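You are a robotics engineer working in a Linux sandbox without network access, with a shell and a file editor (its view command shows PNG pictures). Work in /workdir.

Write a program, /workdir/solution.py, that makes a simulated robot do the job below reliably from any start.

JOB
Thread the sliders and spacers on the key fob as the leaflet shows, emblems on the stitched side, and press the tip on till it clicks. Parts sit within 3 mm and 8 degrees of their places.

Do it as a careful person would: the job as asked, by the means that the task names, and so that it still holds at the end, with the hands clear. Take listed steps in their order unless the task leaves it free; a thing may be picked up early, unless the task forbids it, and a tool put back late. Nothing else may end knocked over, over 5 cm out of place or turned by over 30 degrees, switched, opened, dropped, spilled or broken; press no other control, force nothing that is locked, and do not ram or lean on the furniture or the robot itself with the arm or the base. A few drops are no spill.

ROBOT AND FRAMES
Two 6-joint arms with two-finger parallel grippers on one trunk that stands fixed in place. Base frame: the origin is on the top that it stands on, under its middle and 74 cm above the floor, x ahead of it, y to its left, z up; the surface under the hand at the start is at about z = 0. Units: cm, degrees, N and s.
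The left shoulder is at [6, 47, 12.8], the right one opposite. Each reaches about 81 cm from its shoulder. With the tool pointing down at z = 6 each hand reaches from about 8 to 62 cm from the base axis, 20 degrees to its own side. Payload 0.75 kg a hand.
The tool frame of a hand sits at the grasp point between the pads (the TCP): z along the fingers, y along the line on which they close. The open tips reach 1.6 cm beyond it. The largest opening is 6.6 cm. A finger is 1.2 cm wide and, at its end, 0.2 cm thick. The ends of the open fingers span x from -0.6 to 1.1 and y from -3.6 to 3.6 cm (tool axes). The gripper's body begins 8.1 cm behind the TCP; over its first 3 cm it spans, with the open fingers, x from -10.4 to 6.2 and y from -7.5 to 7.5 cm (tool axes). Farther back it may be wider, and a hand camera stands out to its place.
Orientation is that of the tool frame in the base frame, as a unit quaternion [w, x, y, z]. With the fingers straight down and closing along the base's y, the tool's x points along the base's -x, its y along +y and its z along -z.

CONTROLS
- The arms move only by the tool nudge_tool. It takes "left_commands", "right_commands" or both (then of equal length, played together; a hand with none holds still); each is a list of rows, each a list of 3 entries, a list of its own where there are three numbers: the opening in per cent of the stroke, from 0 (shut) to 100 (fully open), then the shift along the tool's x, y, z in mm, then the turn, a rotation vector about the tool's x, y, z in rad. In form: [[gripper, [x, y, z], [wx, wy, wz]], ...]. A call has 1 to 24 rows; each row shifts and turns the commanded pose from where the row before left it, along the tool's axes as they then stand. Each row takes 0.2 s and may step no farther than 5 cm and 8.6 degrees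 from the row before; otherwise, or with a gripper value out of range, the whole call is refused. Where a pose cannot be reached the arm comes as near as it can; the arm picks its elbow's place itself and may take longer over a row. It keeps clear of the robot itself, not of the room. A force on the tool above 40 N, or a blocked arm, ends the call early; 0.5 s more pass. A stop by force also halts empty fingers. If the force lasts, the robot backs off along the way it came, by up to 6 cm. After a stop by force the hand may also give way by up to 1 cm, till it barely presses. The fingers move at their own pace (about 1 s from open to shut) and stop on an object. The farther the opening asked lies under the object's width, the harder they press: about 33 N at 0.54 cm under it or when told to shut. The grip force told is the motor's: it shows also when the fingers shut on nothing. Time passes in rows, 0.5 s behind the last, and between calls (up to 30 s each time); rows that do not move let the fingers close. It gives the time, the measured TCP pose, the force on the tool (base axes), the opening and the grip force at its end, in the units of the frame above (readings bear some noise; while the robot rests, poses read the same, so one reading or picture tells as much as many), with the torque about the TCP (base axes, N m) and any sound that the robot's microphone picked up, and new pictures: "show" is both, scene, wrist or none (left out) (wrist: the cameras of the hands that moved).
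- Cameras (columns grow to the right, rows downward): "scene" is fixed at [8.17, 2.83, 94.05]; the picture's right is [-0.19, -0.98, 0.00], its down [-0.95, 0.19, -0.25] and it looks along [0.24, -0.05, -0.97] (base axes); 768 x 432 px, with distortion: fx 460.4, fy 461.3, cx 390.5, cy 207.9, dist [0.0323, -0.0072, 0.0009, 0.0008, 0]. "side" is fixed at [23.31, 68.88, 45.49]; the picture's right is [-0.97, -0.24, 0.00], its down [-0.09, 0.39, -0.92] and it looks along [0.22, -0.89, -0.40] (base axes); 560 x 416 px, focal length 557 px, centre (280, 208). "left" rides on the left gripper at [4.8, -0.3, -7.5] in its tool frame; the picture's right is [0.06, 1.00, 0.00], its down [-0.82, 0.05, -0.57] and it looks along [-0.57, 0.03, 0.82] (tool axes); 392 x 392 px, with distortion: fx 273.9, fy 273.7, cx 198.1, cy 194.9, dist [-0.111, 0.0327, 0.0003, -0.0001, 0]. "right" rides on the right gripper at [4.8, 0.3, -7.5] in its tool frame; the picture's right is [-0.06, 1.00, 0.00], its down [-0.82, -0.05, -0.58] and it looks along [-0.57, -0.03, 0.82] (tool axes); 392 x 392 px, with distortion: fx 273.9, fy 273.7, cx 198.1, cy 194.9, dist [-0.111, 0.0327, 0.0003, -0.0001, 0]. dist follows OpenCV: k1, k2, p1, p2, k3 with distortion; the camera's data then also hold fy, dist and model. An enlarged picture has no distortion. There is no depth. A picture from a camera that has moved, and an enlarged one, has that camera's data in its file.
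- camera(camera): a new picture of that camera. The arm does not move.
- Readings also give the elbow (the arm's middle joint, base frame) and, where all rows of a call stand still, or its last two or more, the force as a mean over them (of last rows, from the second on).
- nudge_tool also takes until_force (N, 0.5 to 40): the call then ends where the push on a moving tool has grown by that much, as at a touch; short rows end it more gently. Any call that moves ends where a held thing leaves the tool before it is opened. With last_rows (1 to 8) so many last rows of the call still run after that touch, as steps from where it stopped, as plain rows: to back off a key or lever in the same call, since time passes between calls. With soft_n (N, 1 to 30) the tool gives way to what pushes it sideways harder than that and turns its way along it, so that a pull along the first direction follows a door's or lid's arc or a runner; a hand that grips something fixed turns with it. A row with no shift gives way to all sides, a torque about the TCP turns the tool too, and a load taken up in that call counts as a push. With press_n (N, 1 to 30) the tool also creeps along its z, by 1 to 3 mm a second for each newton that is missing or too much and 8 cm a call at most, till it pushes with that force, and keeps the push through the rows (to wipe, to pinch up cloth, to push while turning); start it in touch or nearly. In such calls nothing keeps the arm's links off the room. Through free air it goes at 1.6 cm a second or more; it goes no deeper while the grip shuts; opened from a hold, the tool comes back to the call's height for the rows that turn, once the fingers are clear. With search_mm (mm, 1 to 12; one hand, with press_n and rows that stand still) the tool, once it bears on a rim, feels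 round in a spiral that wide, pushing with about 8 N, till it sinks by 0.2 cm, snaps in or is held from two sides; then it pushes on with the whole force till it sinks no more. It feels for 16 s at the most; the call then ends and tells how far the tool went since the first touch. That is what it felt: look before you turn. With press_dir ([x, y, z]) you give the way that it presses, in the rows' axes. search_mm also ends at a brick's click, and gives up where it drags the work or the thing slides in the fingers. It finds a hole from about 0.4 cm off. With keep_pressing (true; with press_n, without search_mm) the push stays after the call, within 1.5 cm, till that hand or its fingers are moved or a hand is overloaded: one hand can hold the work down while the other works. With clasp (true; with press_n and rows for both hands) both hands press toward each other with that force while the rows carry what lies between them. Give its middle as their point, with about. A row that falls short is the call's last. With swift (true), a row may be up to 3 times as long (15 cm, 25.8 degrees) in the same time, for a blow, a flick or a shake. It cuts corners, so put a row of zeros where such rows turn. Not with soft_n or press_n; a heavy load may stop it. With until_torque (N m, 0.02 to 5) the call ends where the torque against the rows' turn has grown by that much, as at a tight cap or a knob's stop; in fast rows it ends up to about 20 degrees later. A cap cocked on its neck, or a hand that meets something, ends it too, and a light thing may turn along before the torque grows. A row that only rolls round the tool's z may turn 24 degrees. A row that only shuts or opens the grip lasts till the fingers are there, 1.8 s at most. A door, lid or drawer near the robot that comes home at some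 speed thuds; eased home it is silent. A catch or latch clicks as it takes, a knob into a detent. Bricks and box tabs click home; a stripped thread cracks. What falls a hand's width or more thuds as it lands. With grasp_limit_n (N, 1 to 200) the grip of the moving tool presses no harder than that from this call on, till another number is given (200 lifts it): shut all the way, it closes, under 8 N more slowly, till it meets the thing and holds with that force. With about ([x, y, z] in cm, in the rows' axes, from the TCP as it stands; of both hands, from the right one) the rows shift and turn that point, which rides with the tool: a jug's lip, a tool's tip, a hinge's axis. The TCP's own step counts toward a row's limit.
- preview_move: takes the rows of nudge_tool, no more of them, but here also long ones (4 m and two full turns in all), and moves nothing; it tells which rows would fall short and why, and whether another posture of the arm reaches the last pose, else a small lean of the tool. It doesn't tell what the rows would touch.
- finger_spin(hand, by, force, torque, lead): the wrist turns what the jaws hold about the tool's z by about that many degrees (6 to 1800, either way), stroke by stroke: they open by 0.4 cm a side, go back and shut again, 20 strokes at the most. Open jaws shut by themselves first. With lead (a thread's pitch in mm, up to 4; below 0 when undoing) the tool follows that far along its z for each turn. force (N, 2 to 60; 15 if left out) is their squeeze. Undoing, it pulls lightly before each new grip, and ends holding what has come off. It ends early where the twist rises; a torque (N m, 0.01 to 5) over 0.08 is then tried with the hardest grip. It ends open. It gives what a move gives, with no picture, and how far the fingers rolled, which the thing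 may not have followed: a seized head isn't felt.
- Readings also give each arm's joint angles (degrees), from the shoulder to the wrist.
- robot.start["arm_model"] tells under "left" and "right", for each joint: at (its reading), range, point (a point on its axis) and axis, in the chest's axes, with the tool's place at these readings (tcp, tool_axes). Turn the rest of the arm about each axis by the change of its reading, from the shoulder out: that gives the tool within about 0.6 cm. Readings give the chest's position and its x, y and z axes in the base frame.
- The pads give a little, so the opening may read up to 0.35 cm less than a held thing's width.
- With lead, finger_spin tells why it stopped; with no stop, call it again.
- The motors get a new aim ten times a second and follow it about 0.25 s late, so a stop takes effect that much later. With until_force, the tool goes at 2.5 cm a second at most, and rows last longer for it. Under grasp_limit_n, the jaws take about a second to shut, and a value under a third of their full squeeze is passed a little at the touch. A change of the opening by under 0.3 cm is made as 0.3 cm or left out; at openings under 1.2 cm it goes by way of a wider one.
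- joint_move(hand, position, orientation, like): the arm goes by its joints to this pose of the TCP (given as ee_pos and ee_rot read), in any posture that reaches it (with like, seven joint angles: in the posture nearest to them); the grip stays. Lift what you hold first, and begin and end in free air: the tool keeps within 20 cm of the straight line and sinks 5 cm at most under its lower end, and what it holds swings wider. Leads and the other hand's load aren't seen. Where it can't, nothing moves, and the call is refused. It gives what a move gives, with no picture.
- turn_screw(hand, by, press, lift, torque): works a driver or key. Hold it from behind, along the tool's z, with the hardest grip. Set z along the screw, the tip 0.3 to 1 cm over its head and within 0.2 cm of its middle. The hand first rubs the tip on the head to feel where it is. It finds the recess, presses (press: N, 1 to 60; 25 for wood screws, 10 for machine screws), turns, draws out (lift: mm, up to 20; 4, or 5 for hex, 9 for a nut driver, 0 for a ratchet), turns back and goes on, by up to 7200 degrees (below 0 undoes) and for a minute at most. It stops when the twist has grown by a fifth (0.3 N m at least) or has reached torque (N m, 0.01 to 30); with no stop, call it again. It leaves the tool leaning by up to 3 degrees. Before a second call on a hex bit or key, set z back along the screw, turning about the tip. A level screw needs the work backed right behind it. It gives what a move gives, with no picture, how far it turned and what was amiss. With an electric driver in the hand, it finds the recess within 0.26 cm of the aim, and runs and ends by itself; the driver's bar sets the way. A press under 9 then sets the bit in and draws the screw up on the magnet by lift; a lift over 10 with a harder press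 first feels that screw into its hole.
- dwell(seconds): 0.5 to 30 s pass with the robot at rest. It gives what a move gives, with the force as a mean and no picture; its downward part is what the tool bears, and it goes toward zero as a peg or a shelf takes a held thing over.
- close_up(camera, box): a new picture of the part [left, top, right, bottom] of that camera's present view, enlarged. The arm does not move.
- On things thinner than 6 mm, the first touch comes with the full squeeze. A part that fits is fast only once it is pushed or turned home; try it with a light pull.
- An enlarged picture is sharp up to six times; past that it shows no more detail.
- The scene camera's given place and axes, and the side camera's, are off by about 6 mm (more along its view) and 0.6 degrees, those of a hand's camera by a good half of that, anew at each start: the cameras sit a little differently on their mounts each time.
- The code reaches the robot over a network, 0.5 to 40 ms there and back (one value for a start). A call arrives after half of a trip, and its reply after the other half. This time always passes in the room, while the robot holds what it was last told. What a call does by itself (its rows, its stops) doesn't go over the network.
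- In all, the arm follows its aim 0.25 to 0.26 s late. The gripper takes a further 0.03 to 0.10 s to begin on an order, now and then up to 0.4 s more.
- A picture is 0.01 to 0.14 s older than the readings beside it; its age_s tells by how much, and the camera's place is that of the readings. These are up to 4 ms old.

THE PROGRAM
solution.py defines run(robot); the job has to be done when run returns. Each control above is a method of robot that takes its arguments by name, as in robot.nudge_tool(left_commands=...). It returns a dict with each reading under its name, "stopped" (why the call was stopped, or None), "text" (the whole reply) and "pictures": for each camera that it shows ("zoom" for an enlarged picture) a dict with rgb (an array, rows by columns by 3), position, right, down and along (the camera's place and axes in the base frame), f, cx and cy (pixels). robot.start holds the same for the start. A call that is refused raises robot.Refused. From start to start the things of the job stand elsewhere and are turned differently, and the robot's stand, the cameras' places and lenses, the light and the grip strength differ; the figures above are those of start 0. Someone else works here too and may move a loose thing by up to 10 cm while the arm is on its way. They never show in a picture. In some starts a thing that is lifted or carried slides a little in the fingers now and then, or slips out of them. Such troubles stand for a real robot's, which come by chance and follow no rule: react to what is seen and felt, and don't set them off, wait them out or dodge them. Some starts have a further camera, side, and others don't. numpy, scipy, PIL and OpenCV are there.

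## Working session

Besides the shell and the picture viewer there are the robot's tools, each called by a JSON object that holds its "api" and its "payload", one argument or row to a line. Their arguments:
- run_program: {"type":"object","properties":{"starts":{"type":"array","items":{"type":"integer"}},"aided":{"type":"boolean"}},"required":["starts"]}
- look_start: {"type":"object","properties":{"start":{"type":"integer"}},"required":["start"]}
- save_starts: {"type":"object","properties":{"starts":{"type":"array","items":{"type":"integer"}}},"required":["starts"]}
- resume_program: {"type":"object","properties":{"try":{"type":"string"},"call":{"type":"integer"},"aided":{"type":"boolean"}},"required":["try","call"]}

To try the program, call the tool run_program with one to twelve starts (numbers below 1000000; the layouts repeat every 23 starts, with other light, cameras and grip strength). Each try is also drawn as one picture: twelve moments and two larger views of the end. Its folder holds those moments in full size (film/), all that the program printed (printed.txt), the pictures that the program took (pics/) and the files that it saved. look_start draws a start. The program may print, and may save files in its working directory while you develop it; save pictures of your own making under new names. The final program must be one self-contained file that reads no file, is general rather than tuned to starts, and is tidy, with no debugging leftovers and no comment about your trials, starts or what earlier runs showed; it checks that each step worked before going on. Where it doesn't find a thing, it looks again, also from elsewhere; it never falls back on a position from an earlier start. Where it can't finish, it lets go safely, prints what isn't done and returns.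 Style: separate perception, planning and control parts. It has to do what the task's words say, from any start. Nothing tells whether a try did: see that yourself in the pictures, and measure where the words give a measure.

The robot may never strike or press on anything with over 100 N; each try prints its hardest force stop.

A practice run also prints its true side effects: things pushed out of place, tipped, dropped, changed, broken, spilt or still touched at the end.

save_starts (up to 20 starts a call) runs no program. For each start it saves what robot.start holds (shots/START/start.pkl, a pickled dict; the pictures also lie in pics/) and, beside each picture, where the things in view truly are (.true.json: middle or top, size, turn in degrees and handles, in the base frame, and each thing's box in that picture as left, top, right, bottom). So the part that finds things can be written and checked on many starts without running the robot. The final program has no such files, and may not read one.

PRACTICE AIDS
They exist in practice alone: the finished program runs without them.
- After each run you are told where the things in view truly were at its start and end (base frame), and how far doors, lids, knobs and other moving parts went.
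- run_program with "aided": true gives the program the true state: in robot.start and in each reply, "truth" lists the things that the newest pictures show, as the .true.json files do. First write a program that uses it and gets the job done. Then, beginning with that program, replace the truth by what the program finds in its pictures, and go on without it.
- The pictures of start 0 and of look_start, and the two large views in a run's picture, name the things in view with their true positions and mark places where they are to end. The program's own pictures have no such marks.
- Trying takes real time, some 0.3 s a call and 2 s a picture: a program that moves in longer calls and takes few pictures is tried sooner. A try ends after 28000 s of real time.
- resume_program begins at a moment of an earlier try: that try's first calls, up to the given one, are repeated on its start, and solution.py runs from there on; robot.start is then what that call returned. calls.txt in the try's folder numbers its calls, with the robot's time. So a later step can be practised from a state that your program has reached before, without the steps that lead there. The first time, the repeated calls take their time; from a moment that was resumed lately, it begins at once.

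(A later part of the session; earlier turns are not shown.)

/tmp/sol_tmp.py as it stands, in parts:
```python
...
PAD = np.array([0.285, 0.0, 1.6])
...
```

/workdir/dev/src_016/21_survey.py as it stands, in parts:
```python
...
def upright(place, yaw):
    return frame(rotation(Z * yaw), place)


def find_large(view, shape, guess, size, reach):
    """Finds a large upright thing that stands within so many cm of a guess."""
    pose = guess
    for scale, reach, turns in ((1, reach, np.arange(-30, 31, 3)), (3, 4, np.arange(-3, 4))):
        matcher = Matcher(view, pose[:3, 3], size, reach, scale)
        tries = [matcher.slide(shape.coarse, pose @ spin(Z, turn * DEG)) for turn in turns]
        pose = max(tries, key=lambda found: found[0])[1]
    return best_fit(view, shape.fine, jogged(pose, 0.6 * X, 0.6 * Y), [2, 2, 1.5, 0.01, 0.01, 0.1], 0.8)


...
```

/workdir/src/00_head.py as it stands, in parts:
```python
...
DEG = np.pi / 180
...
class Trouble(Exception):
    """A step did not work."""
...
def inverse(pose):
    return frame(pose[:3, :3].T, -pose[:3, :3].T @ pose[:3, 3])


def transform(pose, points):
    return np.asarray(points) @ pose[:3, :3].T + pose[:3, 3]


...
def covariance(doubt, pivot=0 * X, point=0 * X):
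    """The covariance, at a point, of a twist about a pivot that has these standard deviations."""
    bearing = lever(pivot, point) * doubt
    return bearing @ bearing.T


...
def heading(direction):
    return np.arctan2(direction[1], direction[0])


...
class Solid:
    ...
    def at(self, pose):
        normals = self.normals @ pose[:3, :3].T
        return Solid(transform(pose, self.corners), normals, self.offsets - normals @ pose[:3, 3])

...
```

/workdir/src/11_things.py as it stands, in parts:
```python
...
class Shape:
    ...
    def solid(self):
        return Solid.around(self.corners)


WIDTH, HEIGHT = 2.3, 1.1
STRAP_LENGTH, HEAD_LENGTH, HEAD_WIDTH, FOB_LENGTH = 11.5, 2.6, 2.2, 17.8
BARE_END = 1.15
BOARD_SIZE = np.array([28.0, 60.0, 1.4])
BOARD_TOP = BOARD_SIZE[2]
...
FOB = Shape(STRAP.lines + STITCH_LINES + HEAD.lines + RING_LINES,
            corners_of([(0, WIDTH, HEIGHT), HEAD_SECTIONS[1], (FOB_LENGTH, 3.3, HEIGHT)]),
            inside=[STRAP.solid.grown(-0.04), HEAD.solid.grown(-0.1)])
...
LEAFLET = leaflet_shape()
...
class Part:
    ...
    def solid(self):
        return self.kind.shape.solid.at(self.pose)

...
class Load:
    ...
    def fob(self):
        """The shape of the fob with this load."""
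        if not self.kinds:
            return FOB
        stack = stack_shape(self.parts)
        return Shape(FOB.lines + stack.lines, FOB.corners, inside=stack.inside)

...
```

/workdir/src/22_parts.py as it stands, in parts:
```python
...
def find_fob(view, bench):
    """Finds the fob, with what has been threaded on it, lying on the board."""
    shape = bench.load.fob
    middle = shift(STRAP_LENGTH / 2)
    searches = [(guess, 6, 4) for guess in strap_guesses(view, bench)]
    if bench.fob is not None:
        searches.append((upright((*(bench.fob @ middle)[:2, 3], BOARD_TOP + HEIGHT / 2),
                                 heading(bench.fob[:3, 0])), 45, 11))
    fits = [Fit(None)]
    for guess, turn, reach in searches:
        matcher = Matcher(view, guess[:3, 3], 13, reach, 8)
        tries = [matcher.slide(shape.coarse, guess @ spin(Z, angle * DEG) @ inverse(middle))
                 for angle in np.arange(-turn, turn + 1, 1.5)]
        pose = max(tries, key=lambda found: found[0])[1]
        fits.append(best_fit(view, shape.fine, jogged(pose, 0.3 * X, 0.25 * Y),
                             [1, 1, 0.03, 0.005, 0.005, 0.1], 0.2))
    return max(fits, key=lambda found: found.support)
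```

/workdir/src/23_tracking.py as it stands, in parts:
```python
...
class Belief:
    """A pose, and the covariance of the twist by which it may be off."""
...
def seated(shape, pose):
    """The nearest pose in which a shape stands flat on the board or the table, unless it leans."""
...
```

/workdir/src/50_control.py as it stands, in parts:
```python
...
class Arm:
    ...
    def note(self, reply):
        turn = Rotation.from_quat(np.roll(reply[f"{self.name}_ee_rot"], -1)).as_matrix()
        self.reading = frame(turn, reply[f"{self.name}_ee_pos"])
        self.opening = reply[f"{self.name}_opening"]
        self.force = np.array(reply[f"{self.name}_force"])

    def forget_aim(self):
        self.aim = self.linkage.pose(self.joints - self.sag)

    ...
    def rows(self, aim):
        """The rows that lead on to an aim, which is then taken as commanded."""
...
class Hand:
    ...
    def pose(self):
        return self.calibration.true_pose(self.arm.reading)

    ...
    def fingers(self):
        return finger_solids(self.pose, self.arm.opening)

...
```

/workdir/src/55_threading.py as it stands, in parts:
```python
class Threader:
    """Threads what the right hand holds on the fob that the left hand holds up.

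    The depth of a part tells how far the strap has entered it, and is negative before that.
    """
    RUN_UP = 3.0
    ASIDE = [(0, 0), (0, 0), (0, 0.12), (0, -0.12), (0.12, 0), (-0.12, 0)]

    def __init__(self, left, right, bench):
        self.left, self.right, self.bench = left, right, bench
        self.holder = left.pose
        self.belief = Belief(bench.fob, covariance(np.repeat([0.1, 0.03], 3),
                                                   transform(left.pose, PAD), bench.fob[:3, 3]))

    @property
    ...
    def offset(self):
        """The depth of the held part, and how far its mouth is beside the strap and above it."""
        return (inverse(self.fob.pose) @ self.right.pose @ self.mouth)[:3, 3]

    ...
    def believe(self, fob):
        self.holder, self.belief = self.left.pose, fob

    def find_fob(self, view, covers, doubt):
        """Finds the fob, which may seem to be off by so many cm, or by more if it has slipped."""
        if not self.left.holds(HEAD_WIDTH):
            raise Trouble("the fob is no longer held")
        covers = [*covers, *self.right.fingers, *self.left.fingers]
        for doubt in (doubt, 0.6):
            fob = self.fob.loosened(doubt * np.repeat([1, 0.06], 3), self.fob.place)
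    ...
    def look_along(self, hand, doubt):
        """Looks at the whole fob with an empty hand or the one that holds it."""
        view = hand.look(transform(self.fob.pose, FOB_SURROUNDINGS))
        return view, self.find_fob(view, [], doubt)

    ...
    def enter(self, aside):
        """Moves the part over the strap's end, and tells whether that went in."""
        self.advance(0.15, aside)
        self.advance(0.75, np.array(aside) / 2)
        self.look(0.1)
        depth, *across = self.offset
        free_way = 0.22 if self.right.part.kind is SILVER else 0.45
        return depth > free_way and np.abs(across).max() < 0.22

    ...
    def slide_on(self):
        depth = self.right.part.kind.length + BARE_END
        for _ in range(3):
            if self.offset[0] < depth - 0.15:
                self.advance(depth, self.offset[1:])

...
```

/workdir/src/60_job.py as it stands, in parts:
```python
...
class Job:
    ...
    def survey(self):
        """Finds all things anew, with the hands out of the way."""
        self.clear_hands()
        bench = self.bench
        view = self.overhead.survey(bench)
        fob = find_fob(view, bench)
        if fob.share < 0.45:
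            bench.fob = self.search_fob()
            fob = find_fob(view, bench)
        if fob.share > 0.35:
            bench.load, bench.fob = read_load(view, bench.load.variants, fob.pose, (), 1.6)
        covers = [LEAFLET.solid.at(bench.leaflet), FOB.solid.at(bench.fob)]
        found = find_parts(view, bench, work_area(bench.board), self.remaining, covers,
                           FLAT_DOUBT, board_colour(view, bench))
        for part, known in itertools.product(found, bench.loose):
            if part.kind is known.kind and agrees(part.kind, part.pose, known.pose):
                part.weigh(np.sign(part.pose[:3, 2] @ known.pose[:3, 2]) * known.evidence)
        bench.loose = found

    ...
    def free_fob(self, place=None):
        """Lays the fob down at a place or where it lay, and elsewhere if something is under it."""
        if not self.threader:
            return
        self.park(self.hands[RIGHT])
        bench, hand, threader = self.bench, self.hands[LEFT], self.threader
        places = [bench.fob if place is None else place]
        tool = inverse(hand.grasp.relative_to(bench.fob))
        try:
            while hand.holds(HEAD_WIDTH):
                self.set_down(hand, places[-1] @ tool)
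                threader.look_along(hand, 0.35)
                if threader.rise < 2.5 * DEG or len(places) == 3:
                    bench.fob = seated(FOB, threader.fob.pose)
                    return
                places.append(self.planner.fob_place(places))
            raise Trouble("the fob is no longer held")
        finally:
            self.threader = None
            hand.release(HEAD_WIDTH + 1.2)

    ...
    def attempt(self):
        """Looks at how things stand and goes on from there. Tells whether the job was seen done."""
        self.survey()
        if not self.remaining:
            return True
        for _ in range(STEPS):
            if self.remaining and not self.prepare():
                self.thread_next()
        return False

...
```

```bash
cd /workdir; cat src/50_control.py dev/tail.py dev/show.py dev/lib.py
```

```text
# ======================================================================== control

ROUGH, FINE = np.eye(3) / 0.4, np.eye(3) / 0.13


class Drive:
    """Plays rows on one arm or both, passes the readings on to both, and counts the clicks."""

    def __init__(self, robot):
        self.robot, self.clicks = robot, 0
        self.arms = {name: Arm(self, name) for name in (LEFT, RIGHT)}

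    def send(self, aims):
        """Plays the aims, which are given by arm."""
        rows = {name: [row for aim in aims[name] for row in self.arms[name].rows(aim)]
                for name in aims}
        count = max(map(len, rows.values()))
        for name in rows:
            rows[name] += self.arms[name].rows(self.arms[name].aim) * (count - len(rows[name]))
        for first in range(0, count, 24):
            commands = {f"{name}_commands": rows[name][first:first + 24] for name in rows}
            reply = self.robot.nudge_tool(**commands)
            self.clicks += "snap" in reply["text"] or "click" in reply["text"]
            for arm in self.arms.values():
                arm.note(reply)
            if reply["stopped"]:
                for name in rows:
                    self.arms[name].forget_aim()
                raise Trouble(f"a move was {reply['stopped']}")


class Arm:
    """Brings the readings of one arm to given poses, in spite of sag and friction.

    Friction keeps a joint from following a share of what it is asked, up to its trail. Its sag
    changes slowly, and is learnt from where it comes to rest. Its stiffness is in N cm/rad.
    """
    STICK = np.array([0.75, 0.97, 0.85, 0.77, 0.75, 0.55])
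    TRAIL = np.array([0.16, 0.68, 0.45, 0.19, 0.24, 0.21]) * DEG
    STIFFNESS = np.array([4300, 26500, 22700, 7800, 3700, 1040])

    def __init__(self, drive, name):
        self.drive, self.name = drive, name
        self.linkage = Linkage(drive.robot.start, name)
        self.note(drive.robot.start)
        self.aim, self.sag, self.grip = self.reading, np.zeros(6), 100.0

    def note(self, reply):
        turn = Rotation.from_quat(np.roll(reply[f"{self.name}_ee_rot"], -1)).as_matrix()
        self.reading = frame(turn, reply[f"{self.name}_ee_pos"])
        self.opening = reply[f"{self.name}_opening"]
        self.force = np.array(reply[f"{self.name}_force"])

    def forget_aim(self):
        self.aim = self.linkage.pose(self.joints - self.sag)

    @property
    def joints(self):
        return self.linkage.joints(self.reading)

    @property
    def pad_slopes(self):
        """How the pad moves with each joint."""
        to_pad = lever(self.reading[:3, 3], transform(self.reading, PAD))
        return (to_pad @ self.linkage.jacobian(self.joints))[:3]

    def rest(self, joints, aim):
        """Where joints come to rest that are drawn toward these aims."""
        goal = aim + self.sag
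        return goal - np.clip(self.STICK * (goal - joints), -self.TRAIL, self.TRAIL)

    def rows(self, aim):
        """The rows that lead on to an aim, which is then taken as commanded."""
        start, twist = self.aim, twist_between(self.aim, aim)
        count = int(max(np.divide(gap(start, aim), (4.8, 8.2 * DEG)))) + 1
        rows = []
        for share in np.arange(1, count + 1) / count:
            following = nudged(start, share * twist)
            step = inverse(self.aim) @ following
            rows.append([self.grip, (10 * step[:3, 3]).tolist(), rotation_vector(step[:3, :3]).tolist()])
            self.aim = following
        return rows

    def send(self, aims):
        self.drive.send({self.name: aims})

    def play(self, aims):
        """Plays the aims in free air, and learns the sag from the outcome."""
        start = expected = self.joints
        for aim in self.linkage.joints(np.array(aims)):
            expected = self.rest(expected, aim)
        self.send(aims)
        self.sag += np.clip(np.abs(expected - start) / DEG, 0.2, 0.8) * (self.joints - expected)

    def follow(self, readings):
        """Goes through these readings, with each joint aimed ahead by its trail."""
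        path = self.linkage.joints(np.array(readings))
        steps = np.diff(path, axis=0, prepend=[self.joints])
        leads = np.clip(steps * self.STICK / (1 - self.STICK), -self.TRAIL, self.TRAIL)
        self.play([self.linkage.pose(joints) for joints in path + leads - self.sag])

    def miss(self, target):
        return transform(target, PAD) - transform(self.reading, PAD)

    def trim(self, target, weights):
        """Shifts the aim so as to bring the pad to its target. Turns are too coarse for that."""
        joints, aim = self.joints, self.linkage.joints(self.aim)
        to_joints = np.linalg.inv(self.linkage.jacobian(joints))[:, :3]
        to_pad, way = self.pad_slopes, self.miss(target)

        def misses(step):
            moved = to_pad @ (self.rest(joints, aim + to_joints @ step) - joints)
            return np.r_[weights @ (moved - way), 0.03 * np.linalg.norm(weights, 2) * step]

        self.play([shift(*least_squares(misses, way, diff_step=0.05).x) @ self.aim])

    def advance(self, way):
        """Shifts the aim slowly. While the joints keep their sense, the pad goes just as far."""
        shares = np.linspace(0, 1, int(np.linalg.norm(way) / 0.25) + 2)[1:]
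        self.send([shift(*share * way) @ self.aim for share in shares])

    def relax(self):
        """Aims at where the arm is, which would else creep on toward its old aim."""
        self.send([self.linkage.pose(self.joints - self.sag)])

    def pushing(self, aim, force):
        """What to aim for instead so that the pad, where it is, exerts this force."""
        return self.linkage.pose(self.linkage.joints(aim) + force @ self.pad_slopes / self.STIFFNESS)

        self.grip = float(np.clip(100 * opening / STROKE, 0, 100))
        self.send([self.aim] * 2)


class Hand:
    """An arm with its camera, which moves and looks in the frame of the bench."""

    def __init__(self, robot, arm):
        self.robot, self.arm, self.name = robot, arm, arm.name
        self.calibration = Calibration(arm.linkage, arm.reading)
        self.lens = View.of(robot.start["pictures"][self.name])
        self.mount = inverse(arm.reading) @ self.lens.pose
        self.grey = np.ones(3)
        self.part = self.held = self.grasp = None

    @property
    def pose(self):
        return self.calibration.true_pose(self.arm.reading)

    @property
    def fingers(self):
        return finger_solids(self.pose, self.arm.opening)

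    def look(self, points):
        """An enlarged view of these points."""
        whole = View(self.lens.rgb, self.pose @ self.mount, self.lens.focal, self.lens.centre)
        pixels = np.clip(whole.project(points), 0, whole.size)
        half = int(np.clip(np.ptp(pixels, axis=0).max() / 2, whole.size[0] / 12, whole.size[0] / 2))
        centre = np.clip((pixels.min(axis=0) + pixels.max(axis=0)) / 2, half, whole.size - half)
        box = [int(side) for side in (*centre - half, *centre + half)]
        view = View.of(self.robot.close_up(camera=self.name, box=box)["pictures"]["zoom"])
        self.calibration.move_on(self.arm.reading)
        return self.placed(view)

    def placed(self, view):
        return View(view.rgb, self.pose @ self.mount, view.focal, view.centre)

    def in_tool(self, view):
        return View(view.rgb, self.mount, view.focal, view.centre)

    def learn_mount(self):
        """Finds how the camera sits on the hand from where it sees the fingers."""
        self.arm.set_grip(4.1)
        view = self.look(transform(self.pose, box_corners((1.5, 3.4, 0), PAD - Z)))
        found = find_fingers(self.in_tool(view), self.arm.opening)
        if found.share > 0.75:
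            self.mount = inverse(found.pose) @ self.mount
        return found.share > 0.75

    def look_at_part(self, view):
        """Finds how the part sits between the fingers, where it may have slipped."""
        if self.holds(self.grasp.width):
            fingers = finger_solids(np.eye(4), self.arm.opening)
            for slip in (0.1, 1.0):
                held = self.held.loosened(slip * np.array([0.3, 0.1, 0.3, 0.03, 0.15, 0.03]), PAD)
                found = track(self.in_tool(view), self.part.kind.model, held, fingers)
                if found.share > 0.75 and held.surprise(found) < 16:
                    break
            if found.share > 0.5:
                self.held = held.updated(found)
                return
        raise Trouble(f"the {self.part.kind.name} is not in the hand as it should be")

    def follow(self, poses):
        self.arm.follow([self.calibration.reading_for(pose) for pose in poses])

    def move(self, pose, step=0.8):
        """Goes straight to a pose."""
        start = self.pose
        count = int(max(np.divide(gap(start, pose), (step, 4 * DEG)))) + 1
        twist = twist_between(start, pose)
        self.follow([nudged(start, twist * (i + 1) / count) for i in range(count)])

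    def settle(self, pose, weights=FINE, tries=3):
        """Shifts the hand till its pad is where this pose has it. Weights are inverse tolerances."""
        target = self.calibration.reading_for(pose)
        for _ in range(tries):
            if np.linalg.norm(weights @ self.arm.miss(target)) > 1:
                self.arm.trim(target, weights)

    def go(self, pose, weights=FINE):
        self.move(pose)
        self.settle(pose, weights)

    def close(self, width):
        """Shuts the fingers, and tells whether they hold something this wide."""
        self.arm.set_grip(0)
        return self.holds(width)

    def holds(self, width):
        return width - 0.45 < self.arm.opening < width + 0.2

    def release(self, opening):
        self.arm.set_grip(opening)
        self.part = None
        self.move(shift(z=HOVER) @ self.pose)


class Overhead:
    """The scene camera, whose pose is set right by the board that it first sees."""

    def __init__(self, robot):
        self.robot = robot
        self.lens = View.of(robot.start["pictures"]["scene"])
        self.pose = None

    def look(self, box):
        view = View.of(self.robot.close_up(camera="scene", box=box)["pictures"]["zoom"])
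        return view if self.pose is None else View(view.rgb, self.pose, view.focal, view.centre)

    def survey(self, bench):
        """Finds the board and the leaflet, and gives a sharp view of all about the board."""
        overview = self.look([0, 0, *self.lens.size.tolist()])
        board = find_large(overview, BOARD, shift(35, 0, BOARD_TOP / 2), 36, 22)
        if board.share < 0.3:
            raise Trouble("the board is not in sight")
        lens = View(self.lens.rgb, overview.pose, self.lens.focal, self.lens.centre)
        boxes = tile_boxes(lens, work_area(board.pose), 5)
        view = stitched(overview, [self.look(box) for box in boxes])
        if self.pose is None:
            view, bench.board = levelled(view, refit_board(view, board.pose).pose)
            self.pose = overview.pose = view.pose
        else:
            bench.board = fit(view, BOARD.fine, seated(BOARD, board.pose), FLAT_DOUBT, 0.8).pose
        guess = shift(bench.board[0, 3] + 20, bench.board[1, 3])
        bench.leaflet = find_large(overview, LEAFLET, guess, 30, 20).pose
        return view


# ---------------- dev logging
import pickle, traceback, time as _time, copy as _copy
np.set_printoptions(precision=2, suppress=True, linewidth=200)
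LOG = dict(moves=[], looks=[], events=[], fits=[])
_T = dict(t=0.0, job=None, calls=0)
def P(*a):
    s = ' '.join(str(x) for x in a); LOG['events'].append((_T['t'], len(LOG['looks']), s))
    with open('events.txt', 'a') as f: f.write(f"[{_T['t']:.0f} L{len(LOG['looks'])} c{_T['calls']}] {s}\n")
class Spy:
    def __init__(s, r): s.r = r; s.start = r.start; s.Refused = r.Refused; s.truth = r.start.get('truth')
    def __getattr__(s, n):
        f = getattr(s.r, n)
        def g(**k):
            r = f(**k); _T['calls'] += 1
            if 'time' in r: _T['t'] = r['time']; s.last = r
            if r.get('truth'): s.truth = r['truth']
            if r.get('stopped'): P('STOPPED', r['stopped'])
            if 'time' in r:
                for l in r['text'].split('\n'):
                    if any(w in l for w in ('click', 'thud', 'sound', 'heard', 'short', 'crack', 'clear')): P('TEXT', l[:200])
            return r
        return g
def _wrap(cls, name, before=None, after=None):
    f = getattr(cls, name) if isinstance(cls, type) else cls[name]
    def g(*a, **k):
        c = before(*a, **k) if before else None
        r = f(*a, **k)
        if after: after(r, c, *a, **k)
        return r
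    if isinstance(cls, type): setattr(cls, name, g)
    else: cls[name] = g
def _tw(t): return f"{t[:3]} {(t[3:]/DEG).round(1)}"
def _send0(s, aims, **k): return s.joints, s.linkage.joints(s.aim), s.sag.copy()
def _send1(r, c, s, aims, **k):
    L = s.drive.robot.last
    LOG['moves'].append(dict(h=s.name, t=_T['t'], q0=c[0], a0=c[1], s0=c[2], path=np.array(aims), q1=s.joints, a1=s.linkage.joints(s.aim), F=L[s.name+'_force'], op=s.opening, ff=L[s.name+'_finger_force'], tag=_T.get('tag')))
_wrap(Arm, 'send', _send0, _send1)
def _settle1(r, n, s, pose, weights=FINE, tries=3):
    if weights is not ROUGH: P('   settle', s.name[0], len(LOG['moves']) - n, 'tries', -s.arm.miss(s.calibration.reading_for(pose)))
_wrap(Hand, 'settle', lambda *a, **k: len(LOG['moves']), _settle1)
def _look1(v, c, s, *a, **k):
    LOG['looks'].append(dict(h=s.name, view=View(v.rgb, v.pose, v.focal, v.centre), reading=s.arm.reading, mount=s.mount, op=s.arm.opening, truth=s.robot.truth, bench=_copy.deepcopy(_dump_bench()), draw=[], tag=_T.get('tag'), held=s.held and s.held.pose, strap=_T['job'].threader and _T['job'].threader.fob.pose, kind=s.part and s.part.kind.name, other=(_T['job'].other(s).pose, _T['job'].other(s).arm.opening), cal=(s.calibration.state.copy(), s.calibration.spread.copy())))
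_wrap(Hand, 'look', None, _look1)
def _dump_bench():
    b = _T['job'].bench
    return dict(board=b.board, leaflet=b.leaflet, fob=b.fob, loose=[(p.kind.name, p.pose, p.evidence, p.doubt) for p in b.loose], load=([k.name for k in b.load.kinds], b.load.bare, b.load.gap))
def _note(view, edges, found, covers):
    l = outline(view, edges, found.pose, covers); LOG['looks'][-1]['draw'].append((l.pixels[l.weights > .2], found.share))
def _track1(r, c, view, shape, belief, covers):
    _note(view, shape.fine, r, covers); LOG['looks'][-1].setdefault('fits', []).append((r.pose, r.information, r.share, belief.pose, belief.spread))
    P('   track', round(r.share, 2), 'len', round(r.length, 1), _tw(twist_between(np.eye(4), inverse(belief.pose) @ r.pose)), 'chi', round(belief.surprise(r), 1))
_wrap(globals(), 'track', None, _track1)
def _ff(r, c, view, op): _note(view, finger_shape(op).fine, r, ()); P('fingers', round(r.share, 2), r.pose[:3, 3])
_wrap(globals(), 'find_fingers', None, _ff)
def _fa(r, c, view, bench, covers): _note(view, bench.shape().fine, r, covers); P('bench from above', round(r.share, 2), _tw(twist_between(bench.fob, r.pose)))
_wrap(globals(), 'find_bench', None, _fa)
def _sight(r, c, view, bench, spot, reach, kinds, covers, doubt, grey, expected=None):
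    if expected is None: return
    for k, s in r.items():
        _note(view, k.model.fine, Fit(s.part.pose, 0, s.share), covers)
        P('   sight', k.name, 'merit', round(s.merit, 1), 'share', round(s.share, 2), _tw(twist_between(expected, k.alike(s.part.pose, expected))), 'reach', round(reach, 1))
_wrap(globals(), 'sight', None, _sight)
_wrap(globals(), 'emblem_evidence', None, lambda r, c, v, k, *a: k.figure is not None and P('   emblem', round(r, 2)))
def _learn1(r, c, s, found, believed, spread):
    P('   learn', s.linkage.hand[0], 'moved hand', _tw(s.error(s.reading) - c), 'thing', _tw(twist_between(believed, r)), 'err', _tw(s.error(s.reading)))
_wrap(Calibration, 'learn', lambda s, *a: s.error(s.reading), _learn1)
def _tag(n):
    def b(s, *a, **k):
        _T['tag'] = n; x = []
        for q in a:
            if isinstance(q, Move): x += [q.part.kind.name, q.grasp.hand, f'{lean_of(q.grasp.pose)/DEG:.0f}>{lean_of(q.release)/DEG:.0f}', q.part.place, q.rest[:3, 3]]
            if isinstance(q, Grasp): x += [q.hand, f'lean {lean_of(q.pose)/DEG:.0f} open {q.opening:.1f} cost {q.cost:.1f}']
            if isinstance(q, Part): x += [q.kind.name, q.place]
            if isinstance(q, Hand): x += [q.name]
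        if n == 'free_fob' and not s.threader: return
        P(n.upper(), *x)
    return b
for _n in ('survey', 'calibrate', 'approach', 'take', 'lay_out', 'hold_fob', 'free_fob', 'thread', 'move_fob', 'search_parts', 'search_fob', 'inspect', 'set_down'):
    if _n != 'park': _wrap(Job, _n, _tag(_n))
def _survey1(r, c, s):
    P('  load', len(s.bench.load.kinds), 'fob', s.bench.fob[:3, 3], round(heading(s.bench.fob[:3, 0]) / DEG, 1), 'board', s.bench.board[:3, 3])
    for p in s.bench.loose: P('  ', p.kind.name, p.place, 'up', p.pose[2, :3].round(1), 'ev', round(p.evidence, 2))
_wrap(Job, 'survey', None, _survey1)
def _rel(s):
    R = s.fob.pose[:3, :3].T
    return f"{_tw(twist_between(np.eye(4), inverse(s.fob.pose) @ s.right.pose @ s.mouth))} F {(R @ s.right.arm.force).round(0)} Fl {(R @ s.left.arm.force).round(0)}"
_wrap(Threader, 'look', None, lambda r, c, s, *a: P('  LOOK', _rel(s), 'fob z', round(s.fob.pose[2, 3], 2), 'tilt', (s.fob.pose[2, :2] / DEG).round(1), 'sd', np.sqrt(np.diag(s.fob.spread))[:3]))
_wrap(Threader, 'advance', lambda s, *a: s.left.pose[:3, 3], lambda r, c, s, depth, aside=(0, 0): P('  ADV', depth, np.round(aside, 2), '->', _rel(s), 'left moved', s.fob.pose[:3, :3].T @ (s.left.pose[:3, 3] - c)))
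_wrap(Threader, 'back_off', lambda s: P('  BACK OFF'))
_wrap(Threader, 'check', lambda s, l: (_T.update(tag='check'), P('  CHECK', round(l.bare, 2))), lambda r, c, s, l: P('  CHECKED bare', round(s.bench.load.bare, 2), 'gap', round(s.bench.load.gap, 2), 'fob z', round(s.fob.pose[2, 3], 2)))
def _ml(r, c, view, load, pose, covers, reach):
    j = judge(view, r[0].fob.fine, r[1], covers); P('   load', len(load.kinds), 'bare', round(r[0].bare, 2), 'gap', round(r[0].gap, 2), 'merit', round(j.length * (j.share - 0.55), 1), 'share', round(j.share, 2), 'slid', round((inverse(pose) @ r[1])[0, 3], 2))
_wrap(globals(), 'measure_load', None, _ml)
def _ov(v, c, s, b): LOG.setdefault('surveys', []).append(dict(view=(cv2.imencode('.png', v.rgb)[1], v.pose, v.focal, v.centre), bench=_copy.deepcopy(_dump_bench()), t=_T['t'], truth=s.robot.truth))
_wrap(Overhead, 'survey', None, _ov)
_wrap(globals(), 'find_fob', None, lambda r, c, *a: P('   find fob', round(r.share, 2)))
def _both(r, c, s, aims, **k):
    if len(aims) == 2:
        th = _T['job'].threader; R = th.fob.pose[:3, :3].T
        P('  PRESS', _rel(th), 'left pad', R @ transform(th.left.pose, PAD), 'aim off', *[R @ (a.aim[:3, 3] - a.reading[:3, 3]) for a in s.arms.values()])
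_wrap(Drive, 'send', None, _both)
_wrap(Hand, 'close', None, lambda r, c, s, w, *a, **k: P('   close', round(w, 2), s.arm.opening, s.robot.last[s.name + '_finger_force']))
_print = print
def print(*a): P('PRINT', *a); _print(f'[{_T["t"]:.0f}]', *a)
def run(robot):
    robot = Spy(robot); t0 = _time.time()
    job = _T['job'] = Job(robot)
    try: job.run()
    except Exception: P(traceback.format_exc()); print(traceback.format_exc()[-400:])
    print('threaded', len(job.bench.load.kinds), 'sim', _T['t'], 'cpu', round(_time.process_time()), 'real', round(_time.time() - t0), 'looks', len(LOG['looks']), 'calls', _T['calls'])
    for l in LOG['looks']: v = l['view']; l['view'] = (v.rgb, v.pose, v.focal, v.centre)
    pickle.dump(LOG, open('log.pkl', 'wb'))
import sys,pickle,glob,cv2,numpy as np
sys.path.insert(0,'/workdir'); from tools import montage
def log(run): return pickle.load(open(glob.glob(f'/workdir/runs/{run}*/log.pkl')[0] if '_' not in run else f'/workdir/runs/{run}/log.pkl','rb'))
def pic(l,i,px=392,over=True):
    im=l['view'][0][...,::-1].astype(np.float32)/255; im=np.ascontiguousarray((np.clip(im/np.percentile(im,99.7),0,1)**.75*255).astype(np.uint8))
    k=px/im.shape[0]; im=cv2.resize(im,None,fx=k,fy=k,interpolation=cv2.INTER_CUBIC if k>1 else cv2.INTER_AREA)
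    if over:
      for (p,s),c in zip(l['draw'],[(0,255,0),(0,255,255),(255,0,255),(255,255,0)]*3):
        for q in p[::2]: cv2.circle(im,(int(round((q[0]+.5)*k-.5)),int(round((q[1]+.5)*k-.5))),0 if px<500 else 1,c,-1)
    cv2.putText(im,f"{i} {l['h'][0]} {l['tag']} "+' '.join(f'{s:.2f}' for p,s in l['draw']),(2,12),0,.42,(255,255,0),1); return im
def scatter(series,xr,yr,size=(420,380),title='',diag=False):
    im=np.full((size[1],size[0],3),255,np.uint8)
    f=lambda x,y:(int((x-xr[0])/(xr[1]-xr[0])*size[0]),int((yr[1]-y)/(yr[1]-yr[0])*size[1]))
    def tick(r): s=10**np.floor(np.log10((r[1]-r[0])/4)); s*=(1 if (r[1]-r[0])/s<12 else 2 if (r[1]-r[0])/s<24 else 5); return np.arange(np.ceil(r[0]/s),r[1]/s)*s
    for x in tick(xr): cv2.line(im,f(x,yr[0]),f(x,yr[1]),(150,)*3 if abs(x)<1e-9 else (230,)*3); cv2.putText(im,f'{x:.3g}',(f(x,0)[0],size[1]-3),0,.33,(0,0,0))
    for y in tick(yr): cv2.line(im,f(xr[0],y),f(xr[1],y),(150,)*3 if abs(y)<1e-9 else (230,)*3); cv2.putText(im,f'{y:.3g}',(2,f(0,y)[1]),0,.33,(0,0,0))
    if diag: cv2.line(im,f(xr[0],xr[0]),f(xr[1],xr[1]),(150,)*3)
    for pts,c in series:
        for x,y in pts: cv2.circle(im,f(np.clip(x,*xr),np.clip(y,*yr)),2,c,-1)
    cv2.putText(im,title,(30,14),0,.45,(0,0,0)); cv2.rectangle(im,(0,0),size,(0,0,0)); return im
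if __name__=='__main__':
    L=log(sys.argv[1])['looks']; idx=[]
    for a in sys.argv[2].split(','):
        idx+=list(range(int(a.split('-')[0]),int(a.split('-')[1])+1)) if '-' in a else [int(a)]
    px=int(sys.argv[3]) if len(sys.argv)>3 else 300
    montage([pic(L[i-1],i,px,len(sys.argv)<5) for i in idx if i<=len(L)],'/workdir/v/a.png',max(1,min(len(idx),1300//px)))
import sys,glob; sys.path.insert(0,'/workdir')
import numpy as np
np.set_printoptions(precision=3,suppress=True,linewidth=200)
def load(upto='99'):
    src=''.join(open(f).read() for f in sorted(glob.glob('/workdir/src/[0-9]*.py')) if f.split('/')[-1][:2]<=upto)
    open('/tmp/sol_tmp.py','w').write(src)
    import importlib.util
    sp=importlib.util.spec_from_file_location('sol_tmp','/tmp/sol_tmp.py'); m=importlib.util.module_from_spec(sp); sys.modules['sol_tmp']=m; sp.loader.exec_module(m)
    return {k:v for k,v in m.__dict__.items() if not k.startswith('__')}
def draw(G,view,items,point=None,radius=2.2,px=300,covers=(),text=None):
    import cv2
    if point is None: point=items[0][1][:3,3]
    v=view.around(point,radius,px/2/radius)
    im=v.rgb[...,::-1].astype(np.float32)/255
    im=np.ascontiguousarray((np.clip(im/np.percentile(im,99.5),0,1)**.7*255).astype(np.uint8))
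    for e,T in items:
        l=G['outline'](v,e,T,covers)
        for q,w in zip(l.pixels,l.weights):
            if w>0.2: cv2.circle(im,(int(round(q[0])),int(round(q[1]))),0 if px<260 else 1,(0,255,0) ,-1)
    if text: cv2.putText(im,text,(2,12),0,.42,(255,255,0),1)
    return im
```

```bash
cd /workdir; python3 - <<'EOF'
import re
def sub(f, a, b, n=1):
    s=open(f).read(); assert s.count(a)>=1, (f,a); 
    if n==1: assert s.count(a)==1,(f,a,s.count(a))
    open(f,'w').write(s.replace(a,b))
sub('src/11_things.py','BARE_END = 1.15','BARE_END = 1.25')
sub('src/55_threading.py','''        self.holder = left.pose
        self.belief = Belief(bench.fob, covariance(np.repeat([0.1, 0.03], 3),
                                                   transform(left.pose, PAD), bench.fob[:3, 3]))
''','''        self.holder = self.belief = None
        self.expect(bench.fob)
''')
sub('src/55_threading.py','''        self.holder, self.belief = self.left.pose, fob

''','''        self.holder, self.belief = self.left.pose, fob

    def expect(self, pose):
        """Takes the fob to be at this pose, from which it may have turned between the fingers."""
        pad = transform(self.left.pose, PAD)
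        self.believe(Belief(pose, covariance(np.repeat([0.1, 0.03], 3), pad, pose[:3, 3])))

''')
sub('src/55_threading.py','if self.offset[0] < depth - 0.15:','if self.offset[0] < depth - 0.1:')
sub('src/55_threading.py','free_way = 0.22 if','free_way = 0.18 if')
sub('src/55_threading.py','ASIDE = [(0, 0), (0, 0), (0, 0.12), (0, -0.12), (0.12, 0), (-0.12, 0)]','ASIDE = [(0, 0.02), (0, 0.02), (0, 0.12), (0, -0.1), (0.12, 0), (-0.12, 0)]')
sub('src/60_job.py','''                threader.look_along(hand, 0.35)
                if threader.rise < 2.5 * DEG or len(places) == 3:
                    bench.fob = seated(FOB, threader.fob.pose)
''','''                threader.expect(hand.pose @ inverse(tool))
                threader.look_along(hand, 0.1)
                if threader.rise < 2.5 * DEG or len(places) == 3:
                    bench.fob = flat_on_board(threader.fob.pose)
''')
sub('src/21_survey.py','''def find_large(''','''def flat_on_board(pose):
    """The nearest pose in which the fob lies on the board."""
    return upright((*pose[:2, 3], BOARD_TOP + HEIGHT / 2), heading(pose[:3, 0]))


def find_large(''')
sub('src/22_parts.py','''        searches.append((upright((*(bench.fob @ middle)[:2, 3], BOARD_TOP + HEIGHT / 2),
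                                 heading(bench.fob[:3, 0])), 45, 11))
''','''        searches.append((flat_on_board(bench.fob @ middle), 45, 11))
''')
sub('src/60_job.py','''        covers = [LEAFLET.solid.at(bench.leaflet), FOB.solid.at(bench.fob)]
        found''','''        if not self.remaining:
            return
        covers = [LEAFLET.solid.at(bench.leaflet), FOB.solid.at(bench.fob)]
        found''')
sub('src/50_control.py','''            commands = {f"{name}_commands": rows[name][first:first + 24] for name in rows}
            reply = self.robot.nudge_tool(**commands)
            self.clicks += "snap" in reply["text"] or "click" in reply["text"]
            for arm in self.arms.values():
                arm.note(reply)
            if reply["stopped"]:
                for name in rows:
                    self.arms[name].forget_aim()
                raise Trouble(f"a move was {reply['stopped']}")
''','''            stop = self.call({f"{name}_commands": rows[name][first:first + 24] for name in rows})
            if stop:
                for name in rows:
                    self.arms[name].forget_aim()
                raise Trouble(f"a move ended early ({stop})")

    def call(self, commands):
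        """Plays the rows of one call, and tells what stopped them, if anything did."""
        try:
            reply = self.robot.nudge_tool(**commands)
        except self.robot.Refused as refusal:
            return str(refusal)
        self.clicks += "snap" in reply["text"] or "click" in reply["text"]
        for arm in self.arms.values():
            arm.note(reply)
        return reply["stopped"]
''')
EOF
./build.sh; grep -h "TEXT" runs/018*/events.txt | sort | uniq -c | sort -rn | head; ls runs/018_start10
```

```text
      1 [525 L84 c434] TEXT heard: snap
      1 [523 L84 c430] TEXT heard: snap
      1 [514 L86 c434] TEXT heard: snap
      1 [512 L89 c428] TEXT heard: snap
calls.txt
events.txt
film
film.png
log.pkl
pics
printed.txt
solution.py
```

{"api": "run_program", "payload": {
  "starts": [230,232,233,234,235,236]
}}

```text
start 230: the program ran to its end; ended at 700 s after 570 calls; force stops 0; side effects: none; picture: runs/019_start230/film.png
truly, at the start (base frame, cm): slider key fob middle [32.5, -7.0, 2.0], turned 90.0 degrees; blue slider middle [51.1, -18.7, 0.6], turned -86.0 degrees; brass spacer middle [46.8, -6.9, 2.0], turned 166.0 degrees; white slider middle [40.7, -9.3, 2.0], turned 59.0 degrees; brass spacer middle [50.9, -13.3, 0.4], turned -75.0 degrees; red slider middle [45.5, -11.4, 2.0], turned -171.0 degrees; brass spacer middle [28.2, 16.5, 2.0], turned 102.0 degrees; yellow slider middle [41.3, 8.4, 2.0], turned -55.0 degrees; brass spacer middle [40.9, 0.5, 2.0], turned 64.0 degrees; green slider middle [25.1, 8.9, 2.0], turned -66.0 degrees; silver strap tip middle [29.0, -25.5, 2.0], turned -90.0 degrees; key fob board middle [35.5, -8.5, 0.7], turned -90.0 degrees; key fob leaflet middle [64.8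, -3.1, 13.3], turned -90.0 degrees; yellow duster middle [31.2, 45.9, 2.3], its own corners [[42.1, 48.5, 0.2], [32.7, 46.9, 0.1], [23.5, 36.8, 0.1], [33.2, 48.8, 6.2]], 20% lying open
truly, at the end (base frame, cm): slider key fob middle [32.5, -7.0, 2.0], turned -141.0 degrees; blue slider middle [32.5, -5.2, 2.0], turned -90.0 degrees; brass spacer middle [32.6, -10.7, 2.0], turned 90.0 degrees; white slider middle [32.5, -7.4, 2.0], turned 90.0 degrees; brass spacer middle [32.5, -8.5, 2.0], turned -90.0 degrees; red slider middle [32.5, -9.6, 2.0], turned -90.0 degrees; brass spacer middle [32.5, -12.9, 2.0], turned 90.0 degrees; yellow slider middle [32.6, -11.8, 2.0], turned -90.0 degrees; brass spacer middle [32.5, -6.3, 2.0], turned 90.0 degrees; green slider middle [32.5, -14.1, 2.0], turned -89.0 degrees; silver strap tip middle [32.6, -15.9, 2.0], turned -70.0 degrees; yellow duster middle [31.2, 45.9, 2.3], its own corners [[42.1, 48.5, 0.2], [32.7, 46.9, 0.1], [23.5, 36.8, 0.1], [33.2, 48.8, 6.2]], 20% lying open; rolled hide middle [71.0, 51.5, 17.0], turned 130.0 degrees
[699] Done: all parts are on the fob, and the tip has clicked.
[699] threaded 10 sim 699.1 cpu 95 real 1415 looks 111 calls 570

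start 232: the program ran to its end; ended at 670 s after 557 calls; force stops 0; side effects: none; picture: runs/019_start232/film.png
truly, at the start (base frame, cm): slider key fob middle [32.5, 3.0, 2.0], turned 90.0 degrees; blue slider middle [40.6, 2.2, 2.0], turned 165.0 degrees; brass spacer middle [40.5, 11.7, 2.0], turned -4.0 degrees; white slider middle [51.0, 6.9, 1.2], turned -106.0 degrees; brass spacer middle [50.6, -7.4, 0.6], turned -155.0 degrees; red slider middle [40.7, -8.4, 2.0], turned 132.0 degrees; brass spacer middle [26.5, 23.9, 2.0], turned 54.0 degrees; yellow slider middle [46.5, 22.8, 2.0], turned -168.0 degrees; brass spacer middle [45.4, -0.9, 2.0], turned 171.0 degrees; green slider middle [29.0, 18.5, 2.0], turned -90.0 degrees; silver strap tip middle [29.0, -15.5, 2.0], turned -90.0 degrees; key fob board middle [35.5, 1.5, 0.7], turned -90.0 degrees; key fob leaflet middle [65.8, -0.6, 13.3], turned -95.0 degrees
truly, at the end (base frame, cm): slider key fob middle [32.6, 3.1, 2.0], turned -61.0 degrees; blue slider middle [32.6, 4.9, 2.0], turned 90.0 degrees; brass spacer middle [32.6, 3.8, 2.0], turned -90.0 degrees; white slider middle [32.6, 2.7, 2.0], turned -90.0 degrees; brass spacer middle [32.6, 1.6, 2.0], turned -90.0 degrees; red slider middle [32.5, 0.5, 2.0], turned 90.0 degrees; brass spacer middle [32.5, -2.8, 2.0], turned 90.0 degrees; yellow slider middle [32.6, -1.7, 2.0], turned 90.0 degrees; brass spacer middle [32.6, -0.6, 2.0], turned -90.0 degrees; green slider middle [32.5, -4.0, 2.0], turned -90.0 degrees; silver strap tip middle [32.6, -5.8, 2.0], turned -123.0 degrees; yellow duster middle [31.2, 55.9, 2.3], its own corners [[42.1, 58.5, 0.2], [32.7, 56.9, 0.1], [23.5, 46.8, 0.1], [33.2,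 58.8, 6.2]], 20% lying open
[34] Looking again, as the blue slider is not where it was.
[668] Done: all parts are on the fob, and the tip has clicked.
[668] threaded 10 sim 668.5 cpu 94 real 1342 looks 96 calls 557

start 233: the program ran to its end; ended at 808 s after 711 calls; force stops 0; side effects: none; picture: runs/019_start233/film.png
truly, at the start (base frame, cm): slider key fob middle [32.5, 3.0, 2.0], turned 90.0 degrees; blue slider middle [41.6, 7.1, 2.0], turned 125.0 degrees; brass spacer middle [46.4, 14.8, 2.0], turned 104.0 degrees; white slider middle [45.6, 18.5, 2.0], turned 127.0 degrees; brass spacer middle [51.2, 2.5, 0.6], turned 73.0 degrees; red slider middle [38.6, -5.9, 2.0], turned 111.0 degrees; brass spacer middle [30.4, 19.0, 2.0], turned -102.0 degrees; yellow slider middle [37.2, 18.1, 2.0], turned 152.0 degrees; brass spacer middle [38.3, -15.6, 2.0], turned -56.0 degrees; green slider middle [35.8, 30.4, 2.0], turned -80.0 degrees; silver strap tip middle [29.0, -15.5, 2.0], turned -90.0 degrees; key fob board middle [35.5, 1.5, 0.7], turned -90.0 degrees; key fob leaflet middle [65.8, 1.1, 13.3], turned -92.0 degrees; yellow duster middle [31.2, 55.9, 2.3], its own corners [[42.1, 58.5, 0.2], [32.7, 56.9, 0.1], [23.5, 46.8, 0.1], [33.2, 58.8, 6.2]], 20% lying open
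truly, at the end (base frame, cm): slider key fob middle [32.6, 3.0, 2.0], turned -21.0 degrees; blue slider middle [32.6, 4.8, 2.0], turned 91.0 degrees; brass spacer middle [32.6, 1.5, 2.0], turned 91.0 degrees; white slider middle [32.6, 2.6, 2.0], turned 91.0 degrees; brass spacer middle [32.6, 3.7, 2.0], turned 91.0 degrees; red slider middle [32.6, 0.4, 2.0], turned 91.0 degrees; brass spacer middle [32.7, -2.9, 2.0], turned -89.0 degrees; yellow slider middle [32.6, -1.8, 2.0], turned 91.0 degrees; brass spacer middle [32.6, -0.7, 2.0], turned -89.0 degrees; green slider middle [32.7, -4.0, 2.0], turned 91.0 degrees; silver strap tip middle [32.7, -5.9, 2.0], turned -108.0 degrees; yellow duster middle [31.2, 55.9, 2.3], its own corners [[42.1, 58.5, 0.2], [32.7, 56.9, 0.1], [23.5, 46.8, 0.1], [33.2, 58.8, 6.2]], 20% lying open
[419] Looking again, as the white slider does not go on the strap.
[477] Looking again, as the white slider is not where it was.
[807] Done: all parts are on the fob, and the tip has clicked.
[807] threaded 10 sim 807.2 cpu 126 real 1644 looks 142 calls 711

start 234: the program ran to its end; ended at 703 s after 587 calls; force stops 0; side effects: none; picture: runs/019_start234/film.png
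truly, at the start (base frame, cm): slider key fob middle [32.4, 3.4, 2.0], turned 88.0 degrees; blue slider middle [46.9, -7.6, 2.0], turned 149.0 degrees; brass spacer middle [45.3, -14.5, 2.0], turned 25.0 degrees; white slider middle [51.3, 9.6, 1.2], turned -76.0 degrees; brass spacer middle [41.9, -1.4, 2.0], turned -49.0 degrees; red slider middle [51.4, 16.1, 0.7], turned 32.0 degrees; brass spacer middle [34.7, 29.4, 2.0], turned 73.0 degrees; yellow slider middle [45.5, -2.6, 2.0], turned -169.0 degrees; brass spacer middle [38.6, 3.8, 2.0], turned 38.0 degrees; green slider middle [31.7, 24.4, 2.0], turned -126.0 degrees; silver strap tip middle [28.3, -15.0, 2.0], turned -92.0 degrees; key fob board middle [35.3, 1.8, 0.7], turned -92.0 degrees; key fob leaflet middle [65.9, -0.4, 13.3], turned -93.0 degrees
truly, at the end (base frame, cm): slider key fob middle [32.4, 3.2, 2.0], turned -147.0 degrees; blue slider middle [32.4, 4.9, 2.0], turned -92.0 degrees; brass spacer middle [32.4, 3.8, 2.0], turned 88.0 degrees; white slider middle [32.4, 2.7, 2.0], turned -92.0 degrees; brass spacer middle [32.1, -2.8, 2.0], turned -92.0 degrees; red slider middle [32.3, 0.5, 2.0], turned -92.0 degrees; brass spacer middle [32.3, 1.6, 2.0], turned 88.0 degrees; yellow slider middle [32.2, -1.7, 2.0], turned -92.0 degrees; brass spacer middle [32.2, -0.6, 2.0], turned 88.0 degrees; green slider middle [32.1, -3.9, 2.0], turned -92.0 degrees; silver strap tip middle [32.1, -5.7, 2.0], turned -72.0 degrees; yellow duster middle [31.2, 55.9, 2.3], its own corners [[42.1, 58.5, 0.2], [32.7, 56.8, 0.1], [23.5, 46.8, 0.1], [33.3, 58.8, 6.2]], 20% lying open
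[553] Looking again, as the green slider is not where it was.
[703] Done: all parts are on the fob, and the tip has clicked.
[703] threaded 10 sim 702.7 cpu 94 real 1354 looks 103 calls 587

start 235: the program ran to its end; ended at 697 s after 596 calls; force stops 0; side effects: none; picture: runs/019_start235/film.png
truly, at the start (base frame, cm): slider key fob middle [32.5, -7.0, 2.0], turned 90.0 degrees; blue slider middle [45.2, -23.7, 2.0], turned 17.0 degrees; brass spacer middle [51.2, 11.3, 0.4], turned -166.0 degrees; white slider middle [42.1, -19.0, 2.0], turned -68.0 degrees; brass spacer middle [50.6, 2.2, 0.6], turned 176.0 degrees; red slider middle [37.5, -26.4, 2.0], turned 165.0 degrees; brass spacer middle [34.6, 12.7, 2.0], turned 147.0 degrees; yellow slider middle [51.2, -11.6, 0.6], turned -44.0 degrees; brass spacer middle [41.5, -11.6, 2.0], turned -64.0 degrees; green slider middle [34.2, 18.6, 2.0], turned -93.0 degrees; silver strap tip middle [29.0, -25.5, 2.0], turned -90.0 degrees; key fob board middle [35.5, -8.5, 0.7], turned -90.0 degrees; key fob leaflet middle [66.9, -9.3, 13.3], turned -90.0 degrees; yellow duster middle [31.2, 45.9, 2.3], its own corners [[42.1, 48.5, 0.2], [32.7, 46.9, 0.1], [23.5, 36.8, 0.1], [33.2, 48.8, 6.2]], 20% lying open
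truly, at the end (base frame, cm): slider key fob middle [32.1, -13.5, 2.0], turned -118.0 degrees; blue slider middle [32.1, -11.7, 2.0], turned 91.0 degrees; brass spacer middle [32.1, -12.8, 2.0], turned -89.0 degrees; white slider middle [32.2, -13.9, 2.0], turned -89.0 degrees; brass spacer middle [32.3, -19.4, 2.0], turned 91.0 degrees; red slider middle [32.2, -16.1, 2.0], turned -89.0 degrees; brass spacer middle [32.2, -15.0, 2.0], turned -89.0 degrees; yellow slider middle [32.3, -18.3, 2.0], turned -89.0 degrees; brass spacer middle [32.2, -17.2, 2.0], turned -89.0 degrees; green slider middle [32.3, -20.5, 2.0], turned -89.0 degrees; silver strap tip middle [32.3, -22.4, 2.0], turned -69.0 degrees; yellow duster middle [31.2, 45.9, 2.3], its own corners [[42.1, 48.5, 0.2], [32.7, 46.9, 0.1], [23.5, 36.8, 0.1], [33.2, 48.8, 6.2]], 20% lying open
[212] Looking again, as a move ended early (stopped in row 3 (left hand): the held thing left the tool; the commanded pose is now the measured one).
[214] Looking again, as the fob is no longer held.
[236] Looking again, as the fob is not where it was.
[697] Done: all parts are on the fob, and the tip has clicked.
[697] threaded 10 sim 696.6 cpu 106 real 1398 looks 105 calls 596

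start 236: the program ran to its end; ended at 628 s after 529 calls; force stops 0; side effects: none; picture: runs/019_start236/film.png
truly, at the start (base frame, cm): slider key fob middle [31.3, 9.3, 2.0], turned 85.0 degrees; blue slider middle [44.1, -10.3, 2.0], turned -160.0 degrees; brass spacer middle [38.3, 16.9, 2.0], turned -5.0 degrees; white slider middle [46.9, -1.9, 2.0], turned -123.0 degrees; brass spacer middle [36.0, 4.1, 2.0], turned 57.0 degrees; red slider middle [38.8, -4.5, 2.0], turned 161.0 degrees; brass spacer middle [35.1, 30.5, 2.0], turned 56.0 degrees; yellow slider middle [49.3, 10.6, 0.7], turned 175.0 degrees; brass spacer middle [48.9, 17.3, 2.0], turned 151.0 degrees; green slider middle [31.1, 26.6, 2.0], turned -148.0 degrees; silver strap tip middle [26.2, -8.8, 2.0], turned -95.0 degrees; key fob board middle [34.2, 7.6, 0.7], turned -95.0 degrees; yellow duster middle [31.2, 55.9, 2.3], its own corners [[42.1, 58.5, 0.2], [32.7, 56.9, 0.1], [23.5, 46.8, 0.1], [33.2, 58.8, 6.2]], 20% lying open; key fob leaflet middle [66.9, 1.0, 13.3], turned -86.0 degrees; rolled hide middle [72.5, 50.5, 13.5], turned 130.0 degrees; rolled hide middle [71.0, 61.5, 17.0], turned 130.0 degrees
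truly, at the end (base frame, cm): slider key fob middle [31.5, 9.2, 2.0], turned -134.0 degrees; blue slider middle [31.6, 11.0, 2.0], turned -95.0 degrees; brass spacer middle [31.1, 5.5, 2.0], turned 85.0 degrees; white slider middle [31.4, 8.8, 2.0], turned -95.0 degrees; brass spacer middle [31.5, 9.9, 2.0], turned 85.0 degrees; red slider middle [31.2, 6.6, 2.0], turned -95.0 degrees; brass spacer middle [31.3, 7.7, 2.0], turned 85.0 degrees; yellow slider middle [31.0, 4.4, 2.0], turned 85.0 degrees; brass spacer middle [30.9, 3.4, 2.0], turned 85.0 degrees; green slider middle [30.9, 2.3, 2.0], turned -95.0 degrees; silver strap tip middle [30.7, 0.4, 2.0], turned -53.0 degrees; yellow duster middle [31.2, 55.9, 2.3], its own corners [[42.1, 58.5, 0.2], [32.7, 56.9, 0.1], [23.5, 46.8, 0.1], [33.2, 58.8, 6.2]], 20% lying open
[214] Looking again, as the fob is not where it was.
[627] Done: all parts are on the fob, and the tip has clicked.
[627] threaded 10 sim 627.1 cpu 90 real 1262 looks 98 calls 529
```

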